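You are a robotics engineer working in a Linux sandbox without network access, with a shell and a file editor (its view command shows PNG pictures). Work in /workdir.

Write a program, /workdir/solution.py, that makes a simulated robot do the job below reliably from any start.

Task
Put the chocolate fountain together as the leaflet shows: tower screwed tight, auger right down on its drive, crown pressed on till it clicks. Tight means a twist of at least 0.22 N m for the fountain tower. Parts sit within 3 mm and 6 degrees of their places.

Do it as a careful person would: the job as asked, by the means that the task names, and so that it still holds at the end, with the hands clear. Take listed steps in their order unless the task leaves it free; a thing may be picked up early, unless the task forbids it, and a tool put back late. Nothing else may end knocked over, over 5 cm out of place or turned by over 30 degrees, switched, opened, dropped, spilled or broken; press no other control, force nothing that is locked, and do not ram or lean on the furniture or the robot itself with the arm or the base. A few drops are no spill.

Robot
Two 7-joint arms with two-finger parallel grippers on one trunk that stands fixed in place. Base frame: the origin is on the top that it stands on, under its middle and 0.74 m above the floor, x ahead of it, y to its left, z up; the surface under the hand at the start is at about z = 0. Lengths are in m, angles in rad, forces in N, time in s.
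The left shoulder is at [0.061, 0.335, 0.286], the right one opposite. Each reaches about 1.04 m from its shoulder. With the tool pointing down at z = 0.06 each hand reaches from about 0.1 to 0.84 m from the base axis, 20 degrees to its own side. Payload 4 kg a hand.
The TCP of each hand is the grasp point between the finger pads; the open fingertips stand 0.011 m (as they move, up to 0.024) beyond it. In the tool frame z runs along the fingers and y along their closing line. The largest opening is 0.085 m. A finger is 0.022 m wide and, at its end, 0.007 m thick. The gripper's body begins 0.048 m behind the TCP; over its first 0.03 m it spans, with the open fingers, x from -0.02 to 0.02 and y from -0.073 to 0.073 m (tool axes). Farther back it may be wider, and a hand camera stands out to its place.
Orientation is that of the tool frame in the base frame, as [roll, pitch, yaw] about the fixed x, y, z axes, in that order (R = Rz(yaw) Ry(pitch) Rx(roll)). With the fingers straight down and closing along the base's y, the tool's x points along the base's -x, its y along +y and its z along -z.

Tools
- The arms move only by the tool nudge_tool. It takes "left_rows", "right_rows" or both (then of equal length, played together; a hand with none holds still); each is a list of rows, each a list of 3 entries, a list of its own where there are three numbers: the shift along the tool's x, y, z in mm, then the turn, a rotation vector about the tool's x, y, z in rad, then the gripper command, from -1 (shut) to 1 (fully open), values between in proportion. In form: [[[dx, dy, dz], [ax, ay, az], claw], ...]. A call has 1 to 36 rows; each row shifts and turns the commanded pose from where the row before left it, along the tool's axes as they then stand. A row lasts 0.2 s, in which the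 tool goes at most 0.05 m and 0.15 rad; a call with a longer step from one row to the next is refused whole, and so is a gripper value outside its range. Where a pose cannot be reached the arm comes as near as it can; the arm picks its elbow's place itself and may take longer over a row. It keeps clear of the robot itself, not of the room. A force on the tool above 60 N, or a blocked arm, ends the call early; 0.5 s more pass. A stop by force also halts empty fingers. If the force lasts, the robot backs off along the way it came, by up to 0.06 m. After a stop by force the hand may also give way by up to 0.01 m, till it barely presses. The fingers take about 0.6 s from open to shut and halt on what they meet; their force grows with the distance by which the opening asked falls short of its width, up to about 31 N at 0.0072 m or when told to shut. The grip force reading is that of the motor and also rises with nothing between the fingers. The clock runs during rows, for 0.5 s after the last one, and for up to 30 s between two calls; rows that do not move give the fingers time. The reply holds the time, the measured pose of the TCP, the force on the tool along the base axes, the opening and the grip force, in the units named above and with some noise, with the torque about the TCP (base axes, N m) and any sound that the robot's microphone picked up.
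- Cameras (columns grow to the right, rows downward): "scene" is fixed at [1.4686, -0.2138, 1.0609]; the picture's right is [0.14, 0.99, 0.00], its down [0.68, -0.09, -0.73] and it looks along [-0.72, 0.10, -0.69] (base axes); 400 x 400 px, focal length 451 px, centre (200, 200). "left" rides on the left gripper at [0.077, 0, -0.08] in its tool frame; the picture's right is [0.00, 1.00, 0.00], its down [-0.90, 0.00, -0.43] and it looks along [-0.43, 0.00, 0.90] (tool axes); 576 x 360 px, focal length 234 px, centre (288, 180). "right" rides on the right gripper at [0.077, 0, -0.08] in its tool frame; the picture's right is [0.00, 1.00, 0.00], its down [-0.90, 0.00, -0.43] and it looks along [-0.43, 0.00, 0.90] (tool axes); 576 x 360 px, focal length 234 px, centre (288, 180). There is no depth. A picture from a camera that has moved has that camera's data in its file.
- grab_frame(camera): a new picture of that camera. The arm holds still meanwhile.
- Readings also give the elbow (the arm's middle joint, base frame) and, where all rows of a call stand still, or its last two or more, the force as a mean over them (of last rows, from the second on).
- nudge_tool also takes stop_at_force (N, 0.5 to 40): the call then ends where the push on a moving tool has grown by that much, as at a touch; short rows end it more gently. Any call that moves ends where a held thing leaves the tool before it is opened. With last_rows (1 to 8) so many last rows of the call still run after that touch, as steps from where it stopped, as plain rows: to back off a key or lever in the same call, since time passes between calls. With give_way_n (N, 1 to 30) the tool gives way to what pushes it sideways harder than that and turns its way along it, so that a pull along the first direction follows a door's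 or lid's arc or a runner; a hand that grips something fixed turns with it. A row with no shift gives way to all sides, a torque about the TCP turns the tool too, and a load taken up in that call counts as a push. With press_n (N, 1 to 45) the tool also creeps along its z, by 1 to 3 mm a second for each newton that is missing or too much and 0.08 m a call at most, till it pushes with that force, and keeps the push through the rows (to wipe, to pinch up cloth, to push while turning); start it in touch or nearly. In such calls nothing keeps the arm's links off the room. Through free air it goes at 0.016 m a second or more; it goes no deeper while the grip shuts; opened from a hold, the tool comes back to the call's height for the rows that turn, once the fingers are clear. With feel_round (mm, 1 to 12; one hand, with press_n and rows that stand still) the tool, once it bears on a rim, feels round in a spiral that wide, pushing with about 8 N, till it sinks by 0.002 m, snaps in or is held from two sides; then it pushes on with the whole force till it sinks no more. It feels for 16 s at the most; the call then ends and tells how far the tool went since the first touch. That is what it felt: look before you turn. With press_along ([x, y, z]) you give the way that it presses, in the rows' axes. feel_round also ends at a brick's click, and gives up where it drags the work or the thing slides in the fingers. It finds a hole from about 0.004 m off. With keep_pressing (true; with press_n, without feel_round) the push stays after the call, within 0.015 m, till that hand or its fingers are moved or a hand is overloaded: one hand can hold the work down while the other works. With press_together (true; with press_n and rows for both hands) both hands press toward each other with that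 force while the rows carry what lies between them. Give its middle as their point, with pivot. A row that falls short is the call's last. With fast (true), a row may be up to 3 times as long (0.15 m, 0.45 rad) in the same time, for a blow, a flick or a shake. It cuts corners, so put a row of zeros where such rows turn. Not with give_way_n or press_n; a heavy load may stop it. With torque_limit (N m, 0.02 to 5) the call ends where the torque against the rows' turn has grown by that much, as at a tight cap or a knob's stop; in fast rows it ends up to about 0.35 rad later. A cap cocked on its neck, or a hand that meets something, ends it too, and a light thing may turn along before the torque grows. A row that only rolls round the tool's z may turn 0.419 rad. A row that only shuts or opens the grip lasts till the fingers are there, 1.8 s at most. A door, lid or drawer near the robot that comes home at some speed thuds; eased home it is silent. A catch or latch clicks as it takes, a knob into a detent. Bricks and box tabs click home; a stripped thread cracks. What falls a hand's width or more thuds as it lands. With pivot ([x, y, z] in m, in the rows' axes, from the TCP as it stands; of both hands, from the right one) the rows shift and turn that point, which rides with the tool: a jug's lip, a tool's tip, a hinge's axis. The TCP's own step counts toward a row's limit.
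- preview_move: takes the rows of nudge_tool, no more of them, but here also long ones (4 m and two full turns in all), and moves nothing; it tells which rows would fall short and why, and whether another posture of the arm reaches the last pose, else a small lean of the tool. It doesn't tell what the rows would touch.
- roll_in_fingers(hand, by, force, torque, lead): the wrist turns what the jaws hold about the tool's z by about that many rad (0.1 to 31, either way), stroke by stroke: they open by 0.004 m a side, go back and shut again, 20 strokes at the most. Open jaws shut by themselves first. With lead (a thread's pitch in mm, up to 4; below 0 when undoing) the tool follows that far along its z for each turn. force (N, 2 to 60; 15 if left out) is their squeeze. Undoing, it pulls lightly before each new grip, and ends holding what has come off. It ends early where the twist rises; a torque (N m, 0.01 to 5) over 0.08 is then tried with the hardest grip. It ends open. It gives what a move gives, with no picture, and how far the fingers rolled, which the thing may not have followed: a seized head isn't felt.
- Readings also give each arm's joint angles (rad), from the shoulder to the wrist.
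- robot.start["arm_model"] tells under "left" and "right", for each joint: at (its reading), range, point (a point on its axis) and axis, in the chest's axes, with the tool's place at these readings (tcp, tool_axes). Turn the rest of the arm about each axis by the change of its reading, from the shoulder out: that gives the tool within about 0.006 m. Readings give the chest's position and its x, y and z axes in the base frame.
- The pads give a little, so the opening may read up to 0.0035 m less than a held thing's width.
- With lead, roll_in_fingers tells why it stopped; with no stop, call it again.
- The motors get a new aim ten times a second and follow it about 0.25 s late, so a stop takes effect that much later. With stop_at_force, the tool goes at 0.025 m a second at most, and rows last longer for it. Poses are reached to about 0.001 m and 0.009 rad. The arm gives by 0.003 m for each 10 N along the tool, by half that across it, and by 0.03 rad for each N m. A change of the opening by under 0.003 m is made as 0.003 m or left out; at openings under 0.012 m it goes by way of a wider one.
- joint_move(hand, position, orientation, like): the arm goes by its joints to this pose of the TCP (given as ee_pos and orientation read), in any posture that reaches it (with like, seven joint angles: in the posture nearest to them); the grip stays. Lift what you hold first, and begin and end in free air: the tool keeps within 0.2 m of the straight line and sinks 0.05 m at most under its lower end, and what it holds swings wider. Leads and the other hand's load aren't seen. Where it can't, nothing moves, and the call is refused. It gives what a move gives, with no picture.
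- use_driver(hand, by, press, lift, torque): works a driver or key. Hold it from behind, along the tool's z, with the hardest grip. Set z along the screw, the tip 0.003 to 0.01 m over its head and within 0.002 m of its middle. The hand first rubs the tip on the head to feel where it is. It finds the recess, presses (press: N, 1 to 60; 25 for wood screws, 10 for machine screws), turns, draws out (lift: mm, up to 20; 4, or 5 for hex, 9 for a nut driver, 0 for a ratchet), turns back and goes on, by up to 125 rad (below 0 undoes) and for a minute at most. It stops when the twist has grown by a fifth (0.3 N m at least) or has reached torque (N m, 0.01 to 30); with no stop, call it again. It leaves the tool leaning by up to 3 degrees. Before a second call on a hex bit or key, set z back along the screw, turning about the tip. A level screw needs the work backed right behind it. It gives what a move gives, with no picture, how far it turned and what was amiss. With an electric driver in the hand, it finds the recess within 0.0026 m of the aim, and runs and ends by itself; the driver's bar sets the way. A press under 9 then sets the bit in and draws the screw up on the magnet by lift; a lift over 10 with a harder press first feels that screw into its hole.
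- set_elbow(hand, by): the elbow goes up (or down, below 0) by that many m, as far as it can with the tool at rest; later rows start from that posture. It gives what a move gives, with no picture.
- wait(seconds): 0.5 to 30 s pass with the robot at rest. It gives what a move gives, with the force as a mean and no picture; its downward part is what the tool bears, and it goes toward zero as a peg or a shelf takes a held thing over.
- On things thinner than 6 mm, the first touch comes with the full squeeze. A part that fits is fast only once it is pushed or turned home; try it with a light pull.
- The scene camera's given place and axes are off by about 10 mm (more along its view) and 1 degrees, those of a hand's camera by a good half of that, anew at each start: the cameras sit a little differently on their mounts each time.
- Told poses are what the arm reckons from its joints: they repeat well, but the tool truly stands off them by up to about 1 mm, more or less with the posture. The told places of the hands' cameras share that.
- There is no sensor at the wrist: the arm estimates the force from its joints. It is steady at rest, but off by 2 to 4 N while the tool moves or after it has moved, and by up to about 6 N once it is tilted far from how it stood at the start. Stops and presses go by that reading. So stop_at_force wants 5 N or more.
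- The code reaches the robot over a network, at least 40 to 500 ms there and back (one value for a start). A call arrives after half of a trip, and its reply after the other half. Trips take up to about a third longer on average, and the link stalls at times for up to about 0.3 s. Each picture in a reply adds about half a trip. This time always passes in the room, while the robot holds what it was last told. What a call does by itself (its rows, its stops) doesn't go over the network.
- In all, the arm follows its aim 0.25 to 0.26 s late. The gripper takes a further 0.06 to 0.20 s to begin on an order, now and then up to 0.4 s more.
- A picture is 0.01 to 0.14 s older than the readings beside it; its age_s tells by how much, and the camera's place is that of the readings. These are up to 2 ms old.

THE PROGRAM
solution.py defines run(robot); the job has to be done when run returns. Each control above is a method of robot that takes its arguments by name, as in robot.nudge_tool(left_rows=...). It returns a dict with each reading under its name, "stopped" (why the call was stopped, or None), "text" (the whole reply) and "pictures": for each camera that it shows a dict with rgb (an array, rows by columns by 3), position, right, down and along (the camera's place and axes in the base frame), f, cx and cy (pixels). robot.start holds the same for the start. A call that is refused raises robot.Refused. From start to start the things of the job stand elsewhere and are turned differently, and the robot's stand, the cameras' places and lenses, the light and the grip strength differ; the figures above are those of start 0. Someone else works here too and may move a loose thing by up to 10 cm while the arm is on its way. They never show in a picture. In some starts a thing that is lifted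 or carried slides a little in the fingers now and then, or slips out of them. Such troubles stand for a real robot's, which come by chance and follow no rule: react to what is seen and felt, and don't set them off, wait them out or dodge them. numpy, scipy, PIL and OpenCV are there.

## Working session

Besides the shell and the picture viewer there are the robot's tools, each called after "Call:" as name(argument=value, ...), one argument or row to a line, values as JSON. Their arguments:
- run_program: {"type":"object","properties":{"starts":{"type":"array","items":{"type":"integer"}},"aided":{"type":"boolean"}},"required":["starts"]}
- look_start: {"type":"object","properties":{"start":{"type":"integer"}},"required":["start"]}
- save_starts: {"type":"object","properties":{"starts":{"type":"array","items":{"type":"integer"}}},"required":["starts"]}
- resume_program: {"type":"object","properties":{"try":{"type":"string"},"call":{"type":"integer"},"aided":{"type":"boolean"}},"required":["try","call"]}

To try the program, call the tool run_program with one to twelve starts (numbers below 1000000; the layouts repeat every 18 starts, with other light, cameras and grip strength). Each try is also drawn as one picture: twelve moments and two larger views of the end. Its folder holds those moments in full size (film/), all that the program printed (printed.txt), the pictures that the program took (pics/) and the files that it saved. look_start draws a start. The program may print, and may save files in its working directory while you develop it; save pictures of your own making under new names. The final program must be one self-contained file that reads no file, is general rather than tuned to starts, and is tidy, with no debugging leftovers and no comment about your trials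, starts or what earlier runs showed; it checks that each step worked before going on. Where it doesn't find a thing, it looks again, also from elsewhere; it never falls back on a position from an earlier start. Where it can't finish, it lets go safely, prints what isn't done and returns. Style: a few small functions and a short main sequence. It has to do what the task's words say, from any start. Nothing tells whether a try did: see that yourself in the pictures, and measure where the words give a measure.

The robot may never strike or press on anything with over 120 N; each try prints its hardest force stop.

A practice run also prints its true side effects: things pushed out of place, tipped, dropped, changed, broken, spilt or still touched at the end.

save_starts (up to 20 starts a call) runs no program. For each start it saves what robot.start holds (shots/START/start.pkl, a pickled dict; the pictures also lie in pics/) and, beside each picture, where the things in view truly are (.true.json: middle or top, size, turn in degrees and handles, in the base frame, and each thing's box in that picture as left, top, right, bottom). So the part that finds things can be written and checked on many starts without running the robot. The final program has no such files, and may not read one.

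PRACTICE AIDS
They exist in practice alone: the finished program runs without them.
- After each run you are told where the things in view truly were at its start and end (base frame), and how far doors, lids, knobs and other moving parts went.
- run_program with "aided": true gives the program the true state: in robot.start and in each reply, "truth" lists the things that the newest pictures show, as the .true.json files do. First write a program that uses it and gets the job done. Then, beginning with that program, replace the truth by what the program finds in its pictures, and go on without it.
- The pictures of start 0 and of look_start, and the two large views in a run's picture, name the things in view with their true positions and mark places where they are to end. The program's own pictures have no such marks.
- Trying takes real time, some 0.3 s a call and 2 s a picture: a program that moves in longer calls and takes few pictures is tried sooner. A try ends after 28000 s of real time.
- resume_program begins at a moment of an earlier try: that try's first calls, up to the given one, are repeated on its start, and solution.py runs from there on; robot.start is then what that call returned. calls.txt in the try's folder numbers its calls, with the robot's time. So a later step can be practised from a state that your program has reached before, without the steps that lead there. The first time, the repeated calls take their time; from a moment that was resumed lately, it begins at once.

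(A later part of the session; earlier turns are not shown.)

```bash
cd /workdir && cat src/a_vision.py src/b_parts.py
```

```text
"""Puts the chocolate fountain together, guided by the two hand cameras and by touch."""
from contextlib import suppress
from dataclasses import dataclass
from itertools import product

import cv2
import numpy as np
from scipy.optimize import least_squares
from scipy.spatial.transform import Rotation

UP = np.array([0.0, 0.0, 1.0])
DIRECTIONS = 12


# ---------------------------------------------------------------- poses (4 x 4 matrices)

def unit(v):
    return v / (np.linalg.norm(v, axis=-1, keepdims=True) + 1e-12)


def frame(place=(0, 0, 0), turn=(0, 0, 0)):
    pose = np.eye(4)
    pose[:3, :3] = Rotation.from_rotvec(turn).as_matrix()
    pose[:3, 3] = place
    return pose


def inverse(pose):
    return np.linalg.inv(pose)


def placed(pose, points):
    return points @ pose[:3, :3].T + pose[:3, 3]


def shifted(pose, by):
    return frame(by) @ pose


def turn_of(pose):
    return Rotation.from_matrix(pose[:3, :3]).as_rotvec()


def tilt_of(pose):
    return np.degrees(np.arccos(np.clip(pose[2, 2], -1, 1)))


def distance(a, b):
    return np.linalg.norm(a[:3, 3] - b[:3, 3])


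def spokes(angles):
    return np.stack([np.cos(angles), np.sin(angles), 0 * angles], axis=-1)


def grid(*axes):
    return np.stack(np.meshgrid(*axes), axis=-1).reshape(-1, len(axes))


# ---------------------------------------------------------------- shapes

class Shape:
    """A turned part, from closed (radius, height) outlines in mm.

    Outlines in `screen` only hide what is behind them. A helix is (radius, from, to, pitch).
    """

    def __init__(self, *outlines, screen=(), helix=None, tint=None):
        self.loops = [np.array(outline, float) for outline in (*outlines, *screen)]
        self.helix, self.tint = helix, tint
        self.corners = np.vstack(self.loops) / 1000
        self.sides = np.vstack([np.roll(loop, -1, 0) - loop for loop in self.loops]) / 1000
        self.sides_before = np.vstack([loop - np.roll(loop, 1, 0) for loop in self.loops]) / 1000
        self.shown = np.arange(len(self.corners)) < sum(map(len, outlines))
        self.radius, self.height = self.corners[self.shown].max(0)
        self.spacing = min(0.004, np.sqrt(self.radius * (self.radius + self.height)) / 22)
        self.hull = self.swept(np.maximum(self.corners, [helix[0] / 1000 if helix else 0, 0]), 16)
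        self.body = self.swept(np.vstack([self.corners + share * self.sides for share in (0.2, 0.5, 0.8)]), 3)
        self.body *= [0.8, 0.8, 1]

    @staticmethod
    def swept(profile, count):
        out = spokes(np.linspace(0, 2 * np.pi, count, endpoint=False))[:, None]
        return (out * profile[:, :1] + UP * profile[:, 1:]).reshape(-1, 3)

    def gaps(self, points):
        """The distance of each point from the part's surface."""
        offsets = np.c_[np.hypot(points[:, 0], points[:, 1]), points[:, 2]][:, None] - self.corners
        share = np.clip((offsets * self.sides).sum(2) / (self.sides ** 2).sum(1), 0, 1)
        return np.linalg.norm(offsets - share[..., None] * self.sides, axis=2).min(1) - 0.007 * bool(self.helix)

    def rings(self, eye):
        """Points and tangents of the circles that are creases or contours."""
        counts = np.ceil(2 * np.pi * self.corners[:, 0] / self.spacing).astype(int) * self.shown
        k = np.repeat(np.arange(len(counts)), counts)
        out = spokes(np.concatenate([np.linspace(0, 2 * np.pi, n, endpoint=False) for n in counts]))
        points = out * self.corners[k, :1] + UP * self.corners[k, 1:]
        sight = np.c_[-(eye - points)[:, 2], ((eye - points) * out).sum(1)]
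        before, after = unit(self.sides_before[k]), unit(self.sides[k])
        keep = ((before * after).sum(1) < 0.7) | ((before * sight).sum(1) * (after * sight).sum(1) < 0)
        return points[keep], np.cross(UP, out)[keep]

    def flanks(self, eye):
        """Points and tangents of the straight contours of the cones and cylinders."""
        counts = np.round(np.abs(self.sides[:, 1]) / self.spacing).astype(int) * self.shown
        k = np.tile(np.repeat(np.arange(len(counts)), counts), 2)
        share = np.tile(np.concatenate([(np.arange(n) + 0.5) / max(n, 1) for n in counts]), 2)
        (r, z), (dr, dz) = (self.corners[k] + share[:, None] * self.sides[k]).T, unit(self.sides[k]).T
        cosine = (r - dr / dz * (z - eye[2])) / (np.hypot(eye[0], eye[1]) + 1e-9)
        side = np.repeat([1, -1], len(k) // 2)
        out = spokes(np.arctan2(eye[1], eye[0]) + side * np.arccos(np.clip(cosine, -1, 1)))
        keep = (np.abs(cosine) < 1) & (r > 0)
        return (out * r[:, None] + UP * z[:, None])[keep], (out * dr[:, None] + UP * dz[:, None])[keep]

    def flights(self, eye):
        """Points and tangents of the half of the helix that faces the eye."""
        radius, low, high, pitch = np.array(self.helix) / 1000
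        z = np.arange(low, high, abs(pitch) / 24)
        out = spokes(2 * np.pi * z / pitch)
        keep = out[:, :2] @ unit(eye[:2]) > -0.3
        tangents = unit(np.cross(UP, out) * 2 * np.pi * radius + UP * pitch)
        return (out * radius + UP * z[:, None])[keep], tangents[keep]

    def hides(self, points, eye):
        """Whether the line of sight to each point passes through one of the part's faces."""
        ray = unit(eye - points)
        start = points + 0.0015 * ray
        flat = np.abs(self.sides[:, 1]) < 1e-6
        rise = np.where(flat, 1e-5, self.sides[:, 1])
        r0 = self.corners[:, 0] + self.sides[:, 0] / rise * (start[:, 2:] - self.corners[:, 1])
        r1 = self.sides[:, 0] / rise * ray[:, 2:]
        a = (ray[:, :2] ** 2).sum(1)[:, None] - r1 ** 2 + 1e-12
        b = (start[:, :2] * ray[:, :2]).sum(1)[:, None] - r0 * r1
        c = (start[:, :2] ** 2).sum(1)[:, None] - r0 ** 2
        half = np.sqrt(np.maximum(b * b - a * c, 0)) / np.abs(a)
        far = -b / a + np.array([half, -half])
        share = (start[:, 2:] + far * ray[:, 2:] - self.corners[:, 1]) / rise
        return ((half > np.where(flat, 0, 0.001)) & (far > 0) & (share > 0) & (share < 1)).any(axis=(0, 2))

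    def edges(self, eye):
        """The edges that an eye sees, all in the part's own frame."""
        found = [self.rings(eye), self.flanks(eye)]
        if self.helix:
            steep = abs(unit(eye - UP * self.height / 2)[2]) > 0.7
            found = [(p[keep], t[keep]) for p, t in found for keep in [p[:, 2] >= steep * self.helix[2] / 1000]]
            found.append(self.flights(eye))
        points, tangents = (np.vstack(rows) for rows in zip(*found))
        seen = ~self.hides(points, eye)
        return points[seen], tangents[seen]


# ---------------------------------------------------------------- pictures

def edge_points(rgb):
    """For each pixel: whether an edge runs through it, where exactly, and the angle of its normal."""
    lab = cv2.GaussianBlur(cv2.cvtColor(rgb.astype(np.float32) / 255, cv2.COLOR_RGB2Lab), (0, 0), 0.7)
    gx, gy = cv2.Scharr(lab, -1, 1, 0, scale=1 / 32), cv2.Scharr(lab, -1, 0, 1, scale=1 / 32)
    xx, yy, xy = (gx * gx).sum(2), (gy * gy).sum(2), (gx * gy).sum(2)
    angle = np.arctan2(cv2.GaussianBlur(2 * xy, (0, 0), 1), cv2.GaussianBlur(xx - yy, (0, 0), 1)) / 2
    slope = np.sqrt((xx + yy + np.hypot(xx - yy, 2 * xy)) / 2)
    pixels = np.dstack(np.meshgrid(np.arange(rgb.shape[1]), np.arange(rgb.shape[0]))).astype(np.float32)
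    normal = np.dstack([np.cos(angle), np.sin(angle)])
    ahead, behind = (cv2.remap(slope, pixels + way * normal, None, cv2.INTER_CUBIC) for way in (1, -1))
    bend = 2 * slope - ahead - behind
    grain = np.percentile(slope, 30)
    crest = (slope >= ahead) & (slope > behind) & (slope > 0.4 + 1.6 * grain) & (bend > 0.15 * slope)
    _, chain, sizes, _ = cv2.connectedComponentsWithStats(crest.astype(np.uint8))
    exact = pixels + normal * ((ahead - behind) / (2 * np.maximum(bend, 1e-6)))[..., None]
    return crest & (sizes[chain, cv2.CC_STAT_AREA] >= 6), exact, angle


def tints(rgb):
    """Where the picture is cream and where it is brown, measured against its own light greys."""
    level = np.log(cv2.GaussianBlur(rgb.astype(np.float32), (0, 0), 1) + 6)
    hue = level[..., :1] - level[..., 1:]
    hue -= np.median(hue[level[..., 1] >= np.percentile(level[..., 1], 70)], axis=0)
    return {"brown": hue[..., 0] > 0.12, "cream": (hue[..., 1] > 0.05) & (hue[..., 0] < 0.15)}


def fingertip(opening):
    """How far the fingertips stand beyond the TCP."""
    return np.sqrt(0.0571 ** 2 - (opening / 2 - 0.0047) ** 2) - 0.032


def finger_hulls(opening):
    """Corners of the fingers and of their links, in the tool frame."""
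    tip, gap = fingertip(opening), opening / 2 + 0.0005
    pad = np.vstack([grid([-0.012, 0.012], [gap, gap + 0.014], [tip + 0.001]),
                     grid([-0.014, 0.014], [gap, gap + 0.02], [tip - 0.04])])
    link = np.vstack([grid([-0.019, 0.019], [gap + 0.003, gap + 0.033], [tip - 0.037]),
                      grid([-0.021, 0.021], [0.008, 0.073], [-0.075])])
    return [corners * [1, side, 1] for corners in (pad, link) for side in (1, -1)]


class View:
    """A picture of a hand camera, with its edges sorted by direction."""

    def __init__(self, picture, hand):
        self.hand, self.tool = hand, hand.pose
        self.told = frame(picture["position"])
        axes = np.column_stack([picture["right"], picture["down"], picture["along"]])
        self.told[:3, :3] = Rotation.from_matrix(axes).as_matrix()
        self.focal, self.centre = picture["f"], np.array([picture["cx"], picture["cy"]]) - 0.5
        self.tints = tints(picture["rgb"])
        crest, exact, angle = edge_points(picture["rgb"])
        self.free = np.pad(np.ones(np.array(crest.shape) - 6, np.uint8), 3)
        for corners in finger_hulls(hand.opening):
            self.blank(placed(self.tool, corners))
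        crest[0, 0], angle[0, 0] = True, np.nan
        self.points, self.nearest, self.answer = exact[crest], [], []
        for k in range(DIRECTIONS):
            chosen = crest & ~(np.cos(2 * angle - 2 * np.pi * k / DIRECTIONS) < 0.76)
            gap, label = cv2.distanceTransformWithLabels(1 - chosen.astype(np.uint8), cv2.DIST_L2, 5,
                                                         labelType=cv2.DIST_LABEL_PIXEL)
            self.nearest.append(np.flatnonzero(chosen[crest]).astype(np.int32)[label - 1])
            near = np.exp(-gap ** 2 / 5)
            self.answer.append((near - cv2.blur(near, (17, 17))).astype(np.float16))
        self.nearest, self.answer = np.array(self.nearest), np.array(self.answer)

    @property
    def camera(self):
        return self.told @ self.hand.mount

    def project(self, points):
        return points[..., :2] / np.maximum(points[..., 2:], 0.01) * self.focal + self.centre

    def blank(self, corners):
        """Leaves out the part of the picture that these corners span."""
        pixels = self.project(placed(inverse(self.camera), corners))
        cv2.fillConvexPoly(self.free, cv2.convexHull(pixels.round().astype(np.int32)), 0)

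    def cells(self, pixels):
        """Row and column of each place in the picture, and whether the view is free there."""
        column, row = (np.clip(pixels[..., i].round(), 0, self.free.shape[1 - i] - 1).astype(int) for i in (0, 1))
        return row, column, self.free[row, column] > 0

    def outline(self, shape, seen):
        """Edge points of a shape whose pose in the camera is `seen`, with their normals and direction classes."""
        points, tangents = shape.edges(inverse(seen)[:3, 3])
        along = unit(self.project(placed(seen, points + 1e-4 * tangents)) - self.project(placed(seen, points)))
        normals = along[:, ::-1] * [1, -1]
        classes = np.round(np.arctan2(normals[:, 1], normals[:, 0]) / np.pi * DIRECTIONS).astype(int) % DIRECTIONS
        return points, normals, classes

    def match(self, shape, seen):
        """Each edge point with its normal, the nearest edge in the picture, the gap to it, and whether in view."""
        points, normals, classes = self.outline(shape, seen)
        pixels = self.project(placed(seen, points))
        row, column, free = self.cells(pixels)
        found = self.points[self.nearest[classes, row, column]]
        across = ((pixels - found) * normals).sum(1)
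        gap = np.sqrt(np.maximum(((pixels - found) ** 2).sum(1) - 0.8, across ** 2))
        return points, normals, found, np.where(free, gap, 99), free

    def colouring(self, shape, body):
        """1 where these points of the shape's body have its colour, less where they don't."""
        if shape.tint is None:
            return 1
        row, column, free = self.cells(self.project(body))
        share = (self.tints[shape.tint][row, column] & free).sum(-1) / (free.sum(-1) + 1)
        return np.minimum(1, 0.3 + 1.2 * share)

    def support(self, shape, pose):
        """The share of the shape's edges that the picture bears out; a shape mostly out of view gets little."""
        seen = inverse(self.camera) @ pose
        *_, gap, free = self.match(shape, seen)
        share = np.exp(-gap ** 2 / 1.3).sum() / max(free.sum(), 0.6 * len(free), 1)
        return share * self.colouring(shape, placed(seen, shape.body))

    def sweep(self, shape, pose, shifts):
        """A rough support for the shape at each of these shifts from a pose."""
        back = inverse(self.camera)
        points, _, classes = self.outline(shape, back @ pose)
        every = slice(None, None, 1 + len(points) // 160)
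        shifts = (shifts @ back[:3, :3].T)[:, None]
        row, column, free = self.cells(self.project(placed(back @ pose, points[every]) + shifts))
        total = (self.answer[classes[every], row, column] * free).sum(1, dtype=np.float32)
        colouring = self.colouring(shape, placed(back @ pose, shape.body) + shifts)
        return colouring * total / np.maximum(free.sum(1), 0.6 * free.shape[1] + 1)


# ---------------------------------------------------------------- fitting shapes to pictures

def fit(scene, spread, blurs=(2.5, 2, 1.5, 1.2, 1, 0.8, 0.7, 0.7)):
    """The unknowns x, each expected within its spread, for which the shapes of scene(x) lie on the pictures' edges.

    scene(x) lists (view, shape, pose of the shape in that view's camera).
    """
    x, steps = np.zeros(len(spread)), np.diag(spread) * 0.001
    for blur in blurs:
        nearby = [scene(x + step) for step in steps]
        matrix, pull = np.eye(len(x)), -x / spread
        for k, (view, shape, seen) in enumerate(scene(x)):
            points, normals, found, gap, _ = view.match(shape, seen)
            errors = np.array([((view.project(placed(pose, points)) - found) * normals).sum(1)
                               for pose in [seen] + [other[k][2] for other in nearby]])
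            slopes = (errors[1:] - errors[0]) / 0.001
            weighted = slopes / (1 + (gap / blur) ** 2 / 2) ** 3
            matrix, pull = matrix + weighted @ slopes.T, pull - weighted @ errors[0]
        x = x + np.linalg.solve(matrix, pull) * spread
    return x


def refine(views, shape, pose, spread, pivot=None):
    """Support and pose of the best fit near a pose; spread holds the shifts and turns to expect about the pivot."""
    pivot = pose @ frame(UP * shape.height / 2) if pivot is None else pivot
    offset, backs = inverse(pivot) @ pose, [inverse(view.camera) for view in views]

    def moved(x):
        return pivot @ frame(x[:3], x[3:6]) @ offset @ frame(turn=UP * x[6])

    pose = moved(fit(lambda x: [(view, shape, back @ moved(x)) for view, back in zip(views, backs)],
                     np.r_[spread, 0.3 if shape.helix else 1e-6]))
    return np.mean([view.support(shape, pose) for view in views]), pose


def search(view, shape, poses, shifts, spread, pivot=None, keep=5):
    """The best fits among these poses, each shifted by any of the shifts: (support, pose), best first."""
    spins = np.arange(0, 2 * np.pi, np.pi / 3) if shape.helix else [0]
    rough = []
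    for pose in (pose @ frame(turn=UP * spin) for pose in poses for spin in spins):
        supports = view.sweep(shape, pose, shifts)
        rough.append((supports.max(), shifted(pose, shifts[supports.argmax()])))
    rough.sort(key=lambda hit: -hit[0])
    return sorted((refine([view], shape, pose, spread, pivot) for _, pose in rough[:keep]), key=lambda hit: -hit[0])


def span(half, step):
    return np.arange(-round(half / step), round(half / step) + 1) * step


def square(half, step):
    return grid(span(half, step), span(half, step), [0])


# ---------------------------------------------------------------- the parts

DOWN = frame(turn=(np.pi, 0, 0))


def grip(point, lean=0, roll=0, pad=(0, 0, 0.012)):
    """The tool's pose in a part's frame, with this place on the pads at that point of the part (angles in degrees)."""
    leaning = frame(turn=(0, np.radians(lean), 0)) @ frame(turn=(np.radians(roll), 0, 0))
    return frame(point) @ DOWN @ leaning @ frame(-np.array(pad))


@dataclass(eq=False)
class Part:
    name: str
    shape: Shape
    seat: float             # height of its foot in the finished fountain
    entry: float = 0        # height of its foot where its close fit begins
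    proud: float = 0        # how far it stands above its seat before it is screwed or pressed home
    width: float = 0        # where it is gripped
    grips: tuple = ()
    rests: tuple = (0,)     # the tilts at which it can rest on a table
    enough: float = 0.47    # the support from which on it counts as found


def tier(name, dome, bore, top, seat, entry):
    (rim, _), (collar, neck) = dome[0], dome[-1]
    shape = Shape([*dome, (collar, top), (bore, top), (bore, neck - 3), (rim - 3, 0)])
    side_grip = grip((0, 0, top / 1000 - 0.007), 68, pad=(-0.009, 0, 0.013))
    return Part(name, shape, seat, entry, width=collar / 500, grips=(side_grip,), rests=(0, 180))


BASE = Part("base", Shape([(0, 0), (73, 0), (75.6, 4), (75.6, 12.5), (65.9, 69.5), (64.9, 71.7), (58.3, 71.7),
                           (58.3, 72), (11.6, 72), (11.6, 88), (0, 88)]), seat=0)
BASIN = Part("basin", Shape([(12.8, 0), (58, 0), (69, 2.7), (76, 8), (85, 22.7), (92.9, 38.8), (96, 40.8), (91.9, 40.8),
                             (83.5, 23.2), (75, 9), (68.5, 4.2), (58, 1.2), (27.9, 1.2), (27.9, 4), (12.8, 4)]),
             seat=0.072, entry=0.088, width=0.004, enough=0.4, rests=(0, 180),
             grips=(grip((0, 0.0895, 0.041), roll=-18, pad=(0, 0, 0.004)),))
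TOWER = Part("tower", Shape([(12.3, 0), (26.2, 0), (26.2, 57.5), (22.7, 57.5), (22.7, 95.5), (19.3, 95.5), (19.3, 128),
                             (15.7, 128), (15.7, 160), (12.3, 160)], tint="cream"),
             seat=0.076, entry=0.088, proud=0.009, width=0.0315, rests=(0, 95),
             grips=(grip((0, 0, 0.146)), grip((0, 0, 0.147), -55, pad=(0, 0, 0.014))))
AUGER = Part("auger", Shape([(0, 0), (8.3, 0), (8.3, 14), (3.8, 14), (3.8, 148), (6, 148), (6, 168.5), (4.5, 170),
                             (0, 170)], helix=(10.5, 14, 140, 18), tint="brown"),
             seat=0.090, entry=0.236, width=0.012, enough=0.4, rests=(0, 90),
             grips=(grip((0, 0, 0.165)), grip((0, 0, 0.158), -60, pad=(-0.002, 0, 0.018))))
TIERS = (tier("large tier", [(64.8, 0), (57.8, 10.2), (46.9, 18.7), (26.7, 24.2)], 23.2, 37, 0.112, 0.150),
         tier("medium tier", [(51.4, 0), (46.4, 8.6), (38, 16), (23, 20)], 19.8, 33, 0.153, 0.187),
         tier("small tier", [(39.3, 0), (36.3, 5.8), (29.7, 12.1), (19.6, 16.6)], 16.3, 29, 0.190, 0.222))
CROWN = Part("crown", Shape([(17, 0), (19, 0), (18.6, 11), (23, 22), (23.8, 30), (22.2, 30), (21.5, 22), (17, 11)],
                            [(6.5, 11), (9.6, 11), (9.6, 13.7), (6.5, 13.7)], tint="cream"),
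             seat=0.226, entry=0.249, proud=0.003, width=0.047, rests=(0, 81, 180),
             grips=(grip((0, 0, 0.024)), grip((0, 0, 0.025), -50, pad=(0, 0, 0.014))))
STEPS = (BASIN, TOWER, AUGER, *TIERS, CROWN)
BOSS = Shape([(0, 77), (11.6, 77), (11.6, 88), (0, 88)])
AUGER_TOP = Shape([(0, 150), (6, 150), (6, 168.5), (4.5, 170), (0, 170)])


def loops_in_place(parts):
    return [loop + [0, 1000 * part.seat] for part in parts for loop in part.shape.loops if part is not AUGER]


def lowest(part, pose):
    return placed(pose, part.shape.hull)[:, 2].min()


def highest(part, pose):
    return placed(pose, part.shape.hull)[:, 2].max()


def middle(part, pose):
    return placed(pose, UP * part.shape.height / 2)


def resting(part, spot, tilt=0, heading=0):
    """The pose of a part whose middle is over a spot and whose lowest point is level with it."""
    pose = frame(turn=UP * heading) @ frame(turn=(0, np.radians(tilt), 0))
    return shifted(pose, spot - [*middle(part, pose)[:2], lowest(part, pose)])


def scan(view, part, tilts):
    """The best fit of a part that rests anywhere on the table in view, at one of these tilts."""
    spots = square(0.54, 0.06) + [0.4, 0, 0.005]
    spots = spots[view.cells(view.project(placed(inverse(view.camera), spots)))[2]]
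    spots = spots[np.linalg.norm(spots - view.camera[:3, 3], axis=1) < 0.62]
    headings = np.arange(0, 2 * np.pi, 0.02 / part.shape.height)
    poses = [resting(part, spot, tilt, heading) for spot in spots for tilt in tilts
             for heading in (headings if tilt % 180 else [0])]
    hits = search(view, part.shape, poses, square(0.03, 0.003), [0.003] * 3 + [0.04] * 3, keep=8)
    return hits[0] if hits else (0, None)
```

```bash
cd /workdir && cat src/c_hand.py src/d_bench.py
```

```text
# ---------------------------------------------------------------- the hands

TRAVEL_HEIGHT = 0.32


class Trouble(Exception):
    """A step did not work; it may be tried again."""


def at_height(pose, z):
    return shifted(pose, UP * (z - pose[2, 3]))


def between(start, goal, share):
    turned = start @ frame(turn=share * turn_of(inverse(start) @ goal))
    return shifted(turned, share * (goal - start)[:3, 3])


def swing(old, new):
    """The least motion that brings the axis and foot of one pose onto those of another."""
    hinge = np.cross(old[:3, 2], new[:3, 2])
    angle = np.arctan2(np.linalg.norm(hinge), old[:3, 2] @ new[:3, 2])
    return frame(new[:3, 3], unit(hinge) * angle) @ frame(-old[:3, 3])


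class Hand:
    def __init__(self, robot, side):
        self.robot, self.side, self.sign = robot, side, 1 if side == "left" else -1
        self.shoulder = np.array([0.061, 0.335 * self.sign, 0.286])
        self.home = self.pointing_down([0.38, 0.46 * self.sign, 0.42])
        self.mount = np.eye(4)      # where the camera truly sits, seen from its told pose
        self.part = self.held = None        # what the fingers hold, and its pose in the tool frame
        self.claw, self.heard = 1.0, ""
        self.read(robot.start)

    def read(self, reply):
        turn = Rotation.from_euler("xyz", reply[self.side + "_orientation"]).as_rotvec()
        self.pose, self.opening = frame(reply[self.side + "_ee_pos"], turn), reply[self.side + "_opening"]
        self.wrist = self.sign * reply[self.side + "_joint angles"][6]
        self.twist = np.dot(reply[self.side + "_torque"], UP)
        self.heard += str(reply.get("heard", ""))

    def look(self):
        return View(self.robot.grab_frame(camera=self.side)["pictures"][self.side], self)

    def pointing_down(self, place, turn=0):
        """Fingers down at a place, with the camera on the side away from the shoulder, or turned from there."""
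        x, y, _ = place - self.shoulder
        return frame(place, UP * (np.arctan2(y, x) + turn)) @ DOWN

    def strain(self, pose):
        """How awkward a pose is for this arm."""
        wrist = placed(pose, -0.317 * UP)
        turn = turn_of(pose @ inverse(self.pointing_down(wrist)))
        return (((np.linalg.norm(wrist - self.shoulder) - 0.5) / 0.15) ** 2
                + (max(0, 0.1 - self.sign * wrist[1]) / 0.2) ** 2 + (np.linalg.norm(turn) / 1.8) ** 2)

    def rows(self, path, step, turn):
        rows = []
        for start, goal in zip([self.pose, *path], path):
            way, twist = (goal - start)[:3, 3], turn_of(inverse(start) @ goal)
            count = int(max(np.linalg.norm(way) / step, np.linalg.norm(twist) / turn)) + 1
            for k in range(count):
                shift = way @ between(start, goal, k / count)[:3, :3] * 1000 / count
                rows.append([shift.tolist(), (twist / count).tolist(), self.claw])
        return rows

    def reaches(self, *path):
        try:
            return "every row is in reach" in self.robot.preview_move(
                **{self.side + "_rows": self.rows(path, 1, 4)})["text"]
        except self.robot.Refused:
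            return False

    def play(self, rows, **options):
        """Runs rows and tells why they were stopped, if they were."""
        for first in range(0, len(rows), 36):
            reply = self.robot.nudge_tool(**{self.side + "_rows": rows[first:first + 36]}, **options)
            self.read(reply)
            if self.part and self.opening < 0.4 * self.part.width:
                part, self.part = self.part, None
                raise Trouble(f"the {part.name} slipped out of the fingers")
            if reply["stopped"]:
                return reply["stopped"]
        return None

    def go(self, *path):
        """Moves through free air."""
        stop = self.play(self.rows(path, 0.03 if self.part else 0.04, 0.13))
        if stop or distance(self.pose, path[-1]) > 0.012:
            raise Trouble(f"the {self.side} hand did not arrive: {stop}")

    def creep(self, goal, force=7):
        """Moves slowly, no farther than to a touch."""
        return self.play(self.rows([goal], 0.005, 0.03), stop_at_force=force)

    def spin(self, angle, step=0.4, **options):
        count = int(abs(angle) / step) + 1
        return self.play([[[0, 0, 0], [0, 0, float(angle / count)], self.claw]] * count, **options)

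    def unwind(self):
        self.spin(-self.wrist)

    def press(self, force, rows=4, **options):
        still = [[0, 0, 0], [0, 0, 0], self.claw]
        return self.play([still] * rows, press_n=force, press_along=(-self.pose[2, :3]).tolist(), **options)

    def fingers(self, opening):
        self.part, self.claw = None, float(np.clip(opening / 0.0425 - 1, -1, 1))
        self.spin(0)

    def close_on(self, part):
        self.fingers(0)
        if abs(self.opening - part.width) > 0.0025 + 0.05 * part.width:
            self.fingers(part.width + 0.02)
            raise Trouble(f"the fingers missed the {part.name}")

    def back_off(self, by=0.07):
        self.go(self.pose @ frame(-by * UP))

    def solid(self, opening):
        """Balls (x, y, z, radius) in the tool frame that stand for the hand, the wrist and what is held."""
        points = [((hull[:, None] + hull) / 2)[np.triu_indices(len(hull))] for hull in finger_hulls(opening)]
        if self.part:
            points.append(placed(self.held, self.part.shape.hull))
        return np.vstack([np.pad(np.vstack(points), ((0, 0), (0, 1))),
                          grid([0.077], [-0.04, 0, 0.04], [-0.095], [0.025]),
                          grid([0], [0], np.arange(-0.115, -0.34, -0.04), [0.048])])


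# ---------------------------------------------------------------- what is where

LOOKOUTS = [(0.42, -0.05), (0.24, 0.1), (0.58, -0.25), (0.3, -0.22), (0.36, 0.28), (0.55, 0.05), (0.16, -0.05)]


class Bench:
    """The two hands, the fountain as far as it is built, and the loose parts as last seen."""

    def __init__(self, robot):
        self.hands = [Hand(robot, "right"), Hand(robot, "left")]
        self.axis, self.built, self.loose, self.hints = None, [], {}, {}

    def seat(self, part, above=0):
        return self.axis @ frame(UP * (part.seat + above))

    def top(self):
        return max(0.101, *(part.seat + part.shape.height for part in self.built))

    def room(self, balls, poses, ignore=None):
        """The least distance between these balls, carried through the poses, and the things on the table."""
        points, radii = np.vstack([placed(pose, balls[:, :3]) for pose in poses]), np.tile(balls[:, 3], len(poses))
        things = [(part, self.seat(part)) for part in self.built] + list(self.loose.items())
        return min([(part.shape.gaps(placed(inverse(pose), points)) - radii).min()
                    for part, pose in things if part is not ignore], default=1)

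    def route(self, hand, goal, start=None):
        """Up, across and down: high over everything with an empty hand, no higher than needed with a load."""
        start, balls = hand.pose if start is None else start, hand.solid(hand.opening)
        if distance(start, goal) < 0.02 and np.linalg.norm(turn_of(inverse(start) @ goal)) < 0.1:
            return [goal]
        height = max(start[2, 3], goal[2, 3], 0 if hand.part else TRAVEL_HEIGHT)
        for height in height + np.arange(0, 0.3, 0.03):
            path = [at_height(start, height), at_height(goal, height), goal]
            if self.room(balls, [between(*path[:2], share) for share in np.linspace(0, 1, 14)]) > 0.015:
                break
        return path

    def park(self, hand):
        if distance(hand.pose, hand.home) > 0.02:
            hand.go(*self.route(hand, hand.home))

    def first_in_reach(self, options, what):
        """Of (cost, hand, poses to pass), the cheapest that the arm can do; the other hand makes way."""
        for _, hand, poses in sorted(options, key=lambda option: option[0])[:30]:
            self.park(self.hands[hand is self.hands[0]])
            if hand.reaches(*self.route(hand, poses[0]), *poses[1:]):
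                return hand, poses
        raise Trouble(f"no hand reaches {what}")

    def overlook(self, spot, hands=None):
        """A picture from high above a spot."""
        options = [(hand.strain(pose) + (np.linalg.norm(aside) / 0.06) ** 2, hand, [pose])
                   for hand in hands or self.hands for aside in square(0.12, 0.06)
                   for pose in [hand.pointing_down(aside + [spot[0], spot[1], TRAVEL_HEIGHT])]]
        hand, (pose,) = self.first_in_reach(options, "a place to look from")
        hand.go(*self.route(hand, pose))
        hand.fingers(0.085)
        return hand.look()

    def survey(self, view):
        """Notes the upright loose parts that a picture shows, and blanks them out in it."""
        for part in self.built:
            view.blank(placed(self.seat(part), part.shape.hull))
        for part in (BASIN, *TIERS, TOWER, AUGER, CROWN):
            if part not in self.built and self.note(part, *scan(view, part, [0])):
                view.blank(placed(self.loose[part], part.shape.hull))

    def note(self, part, support, pose):
        if support > part.enough:
            self.loose[part] = pose
        elif support > max(0.2, self.hints.get(part, [0])[0]):
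            self.hints[part] = support, middle(part, pose)
        return support > part.enough

    def lose(self, part, near):
        self.loose.pop(part, None)
        self.hints[part] = 1, near

    def find(self, part):
        """Where a loose part is: looks where it was last suspected, then all over the table, in any of its rests."""
        lookouts = list(LOOKOUTS)
        for _ in range(len(lookouts) + 3):
            if part in self.loose or not lookouts:
                break
            try:
                view = self.overlook(self.hints.pop(part)[1] if part in self.hints else lookouts.pop(0))
            except Trouble:
                continue
            self.survey(view)
            if part not in self.loose:
                self.note(part, *scan(view, part, part.rests[1:]))
        if part not in self.loose:
            raise Trouble(f"the {part.name} is nowhere to be seen")
        return self.loose[part]

    def find_base(self, hand):
        for spot in ([] if self.axis is None else [self.axis[:2, 3]]) + LOOKOUTS:
            support, pose = spot_base(self.overlook(spot, [hand]), [0.4, 0], 0.42)
            if support > BASE.enough:
                self.axis, self.built = frame(pose[:3, 3] * [1, 1, 0]), [BASE]
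                return
        raise Trouble("the base is nowhere to be seen")

    def track_fountain(self, view):
        """Measures the fountain's axis anew and tells how far it has moved."""
        shape, spread = Shape(*loops_in_place(self.built)), [0.003, 0.003, 0.001, 0.003, 0.003, 1e-6]
        support, pose = search(view, shape, [self.axis], square(0.012, 0.002), spread, keep=1)[0]
        if support < 0.3:
            poses = [shifted(self.axis, spot) for spot in square(0.15, 0.05)]
            support, pose = search(view, shape, poses, square(0.026, 0.002), spread)[0]
        if support < 0.3:
            raise Trouble("the fountain is not where it was")
        if BASIN in self.built:
            core = BOSS if TOWER not in self.built else Shape(*loops_in_place(self.built[2:]))
            support, exact = refine([view], core, pose, [0.001, 0.001, 0.0005, 0.002, 0.002, 1e-6])
            pose = exact if support > 0.35 else pose
        old, self.axis = self.axis, frame(placed(pose, UP * (self.top() - 0.03)) * [1, 1, 0])
        return distance(old, self.axis)


def spot_base(view, near, reach):
    """The base in the picture of a camera whose mount is only roughly known."""
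    poses = [frame(spot + [*near, 0]) for spot in square(reach, 0.06)]
    shifts = grid(span(0.03, 0.003), span(0.03, 0.003), span(0.02, 0.008))
    return search(view, BASE.shape, poses, shifts, [0.005] * 3 + [0.02] * 3, keep=3)[0]


def fit_mount(hand, views, sightings):
    """The camera mount and the place of the base that agree with all the views."""
    def scene(x):
        mount, base = inverse(frame(x[:3], x[3:6])), frame([*(sightings[0][:2, 3] + x[6:]), 0])
        return [(view, BASE.shape, mount @ inverse(view.told) @ base) for view in views]

    def misses(x):
        wanted = [placed(inverse(view.camera) @ pose, 0.07 * UP) for view, pose in zip(views, sightings)]
        errors = np.array([placed(seen, 0.07 * UP) for *_, seen in scene(x * spread)]) - wanted
        return np.r_[errors.ravel() / 0.0007, x]

    spread = np.array([0.006, 0.006, 0.01, 0.01, 0.01, 0.01, 0.02, 0.02])
    x = least_squares(misses, np.zeros(8)).x * spread
    x += fit(lambda more: scene(x + more), spread)
    hand.mount = frame(x[:3], x[3:6])
    return frame([*(sightings[0][:2, 3] + x[6:]), 0])


def calibrate(bench, hand):
    """Finds how a hand's camera sits on its mount, from pictures of the base taken from several sides."""
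    stations = [((0, 0, 0.21), 0), ((-0.05, 0.05, 0.21), 1.2), ((0.05, 0.06, 0.21), -1.2),
                ((-0.06, 0.1, 0.36), -0.5), ((0.05, -0.08, 0.34), 0.7), ((-0.07, -0.02, 0.22), 0)]
    for _ in range(4):
        bench.find_base(hand)
        views, sightings = [], []
        for offset, turn in stations:
            pose = hand.pointing_down(bench.axis[:3, 3] + offset, turn)
            if hand.reaches(pose):
                hand.go(pose)
                view = hand.look()
                support, seen = spot_base(view, bench.axis[:2, 3], 0)
                if support < BASE.enough:
                    break
                views.append(view)
                sightings.append(seen)
        if len(views) >= 4:
            bench.axis = fit_mount(hand, views, sightings)
            if min(view.support(BASE.shape, bench.axis) for view in views) > 0.4:
                for view in views[3:5]:
                    bench.survey(view)
                return
    raise Trouble(f"the {hand.side} camera could not be calibrated")
```

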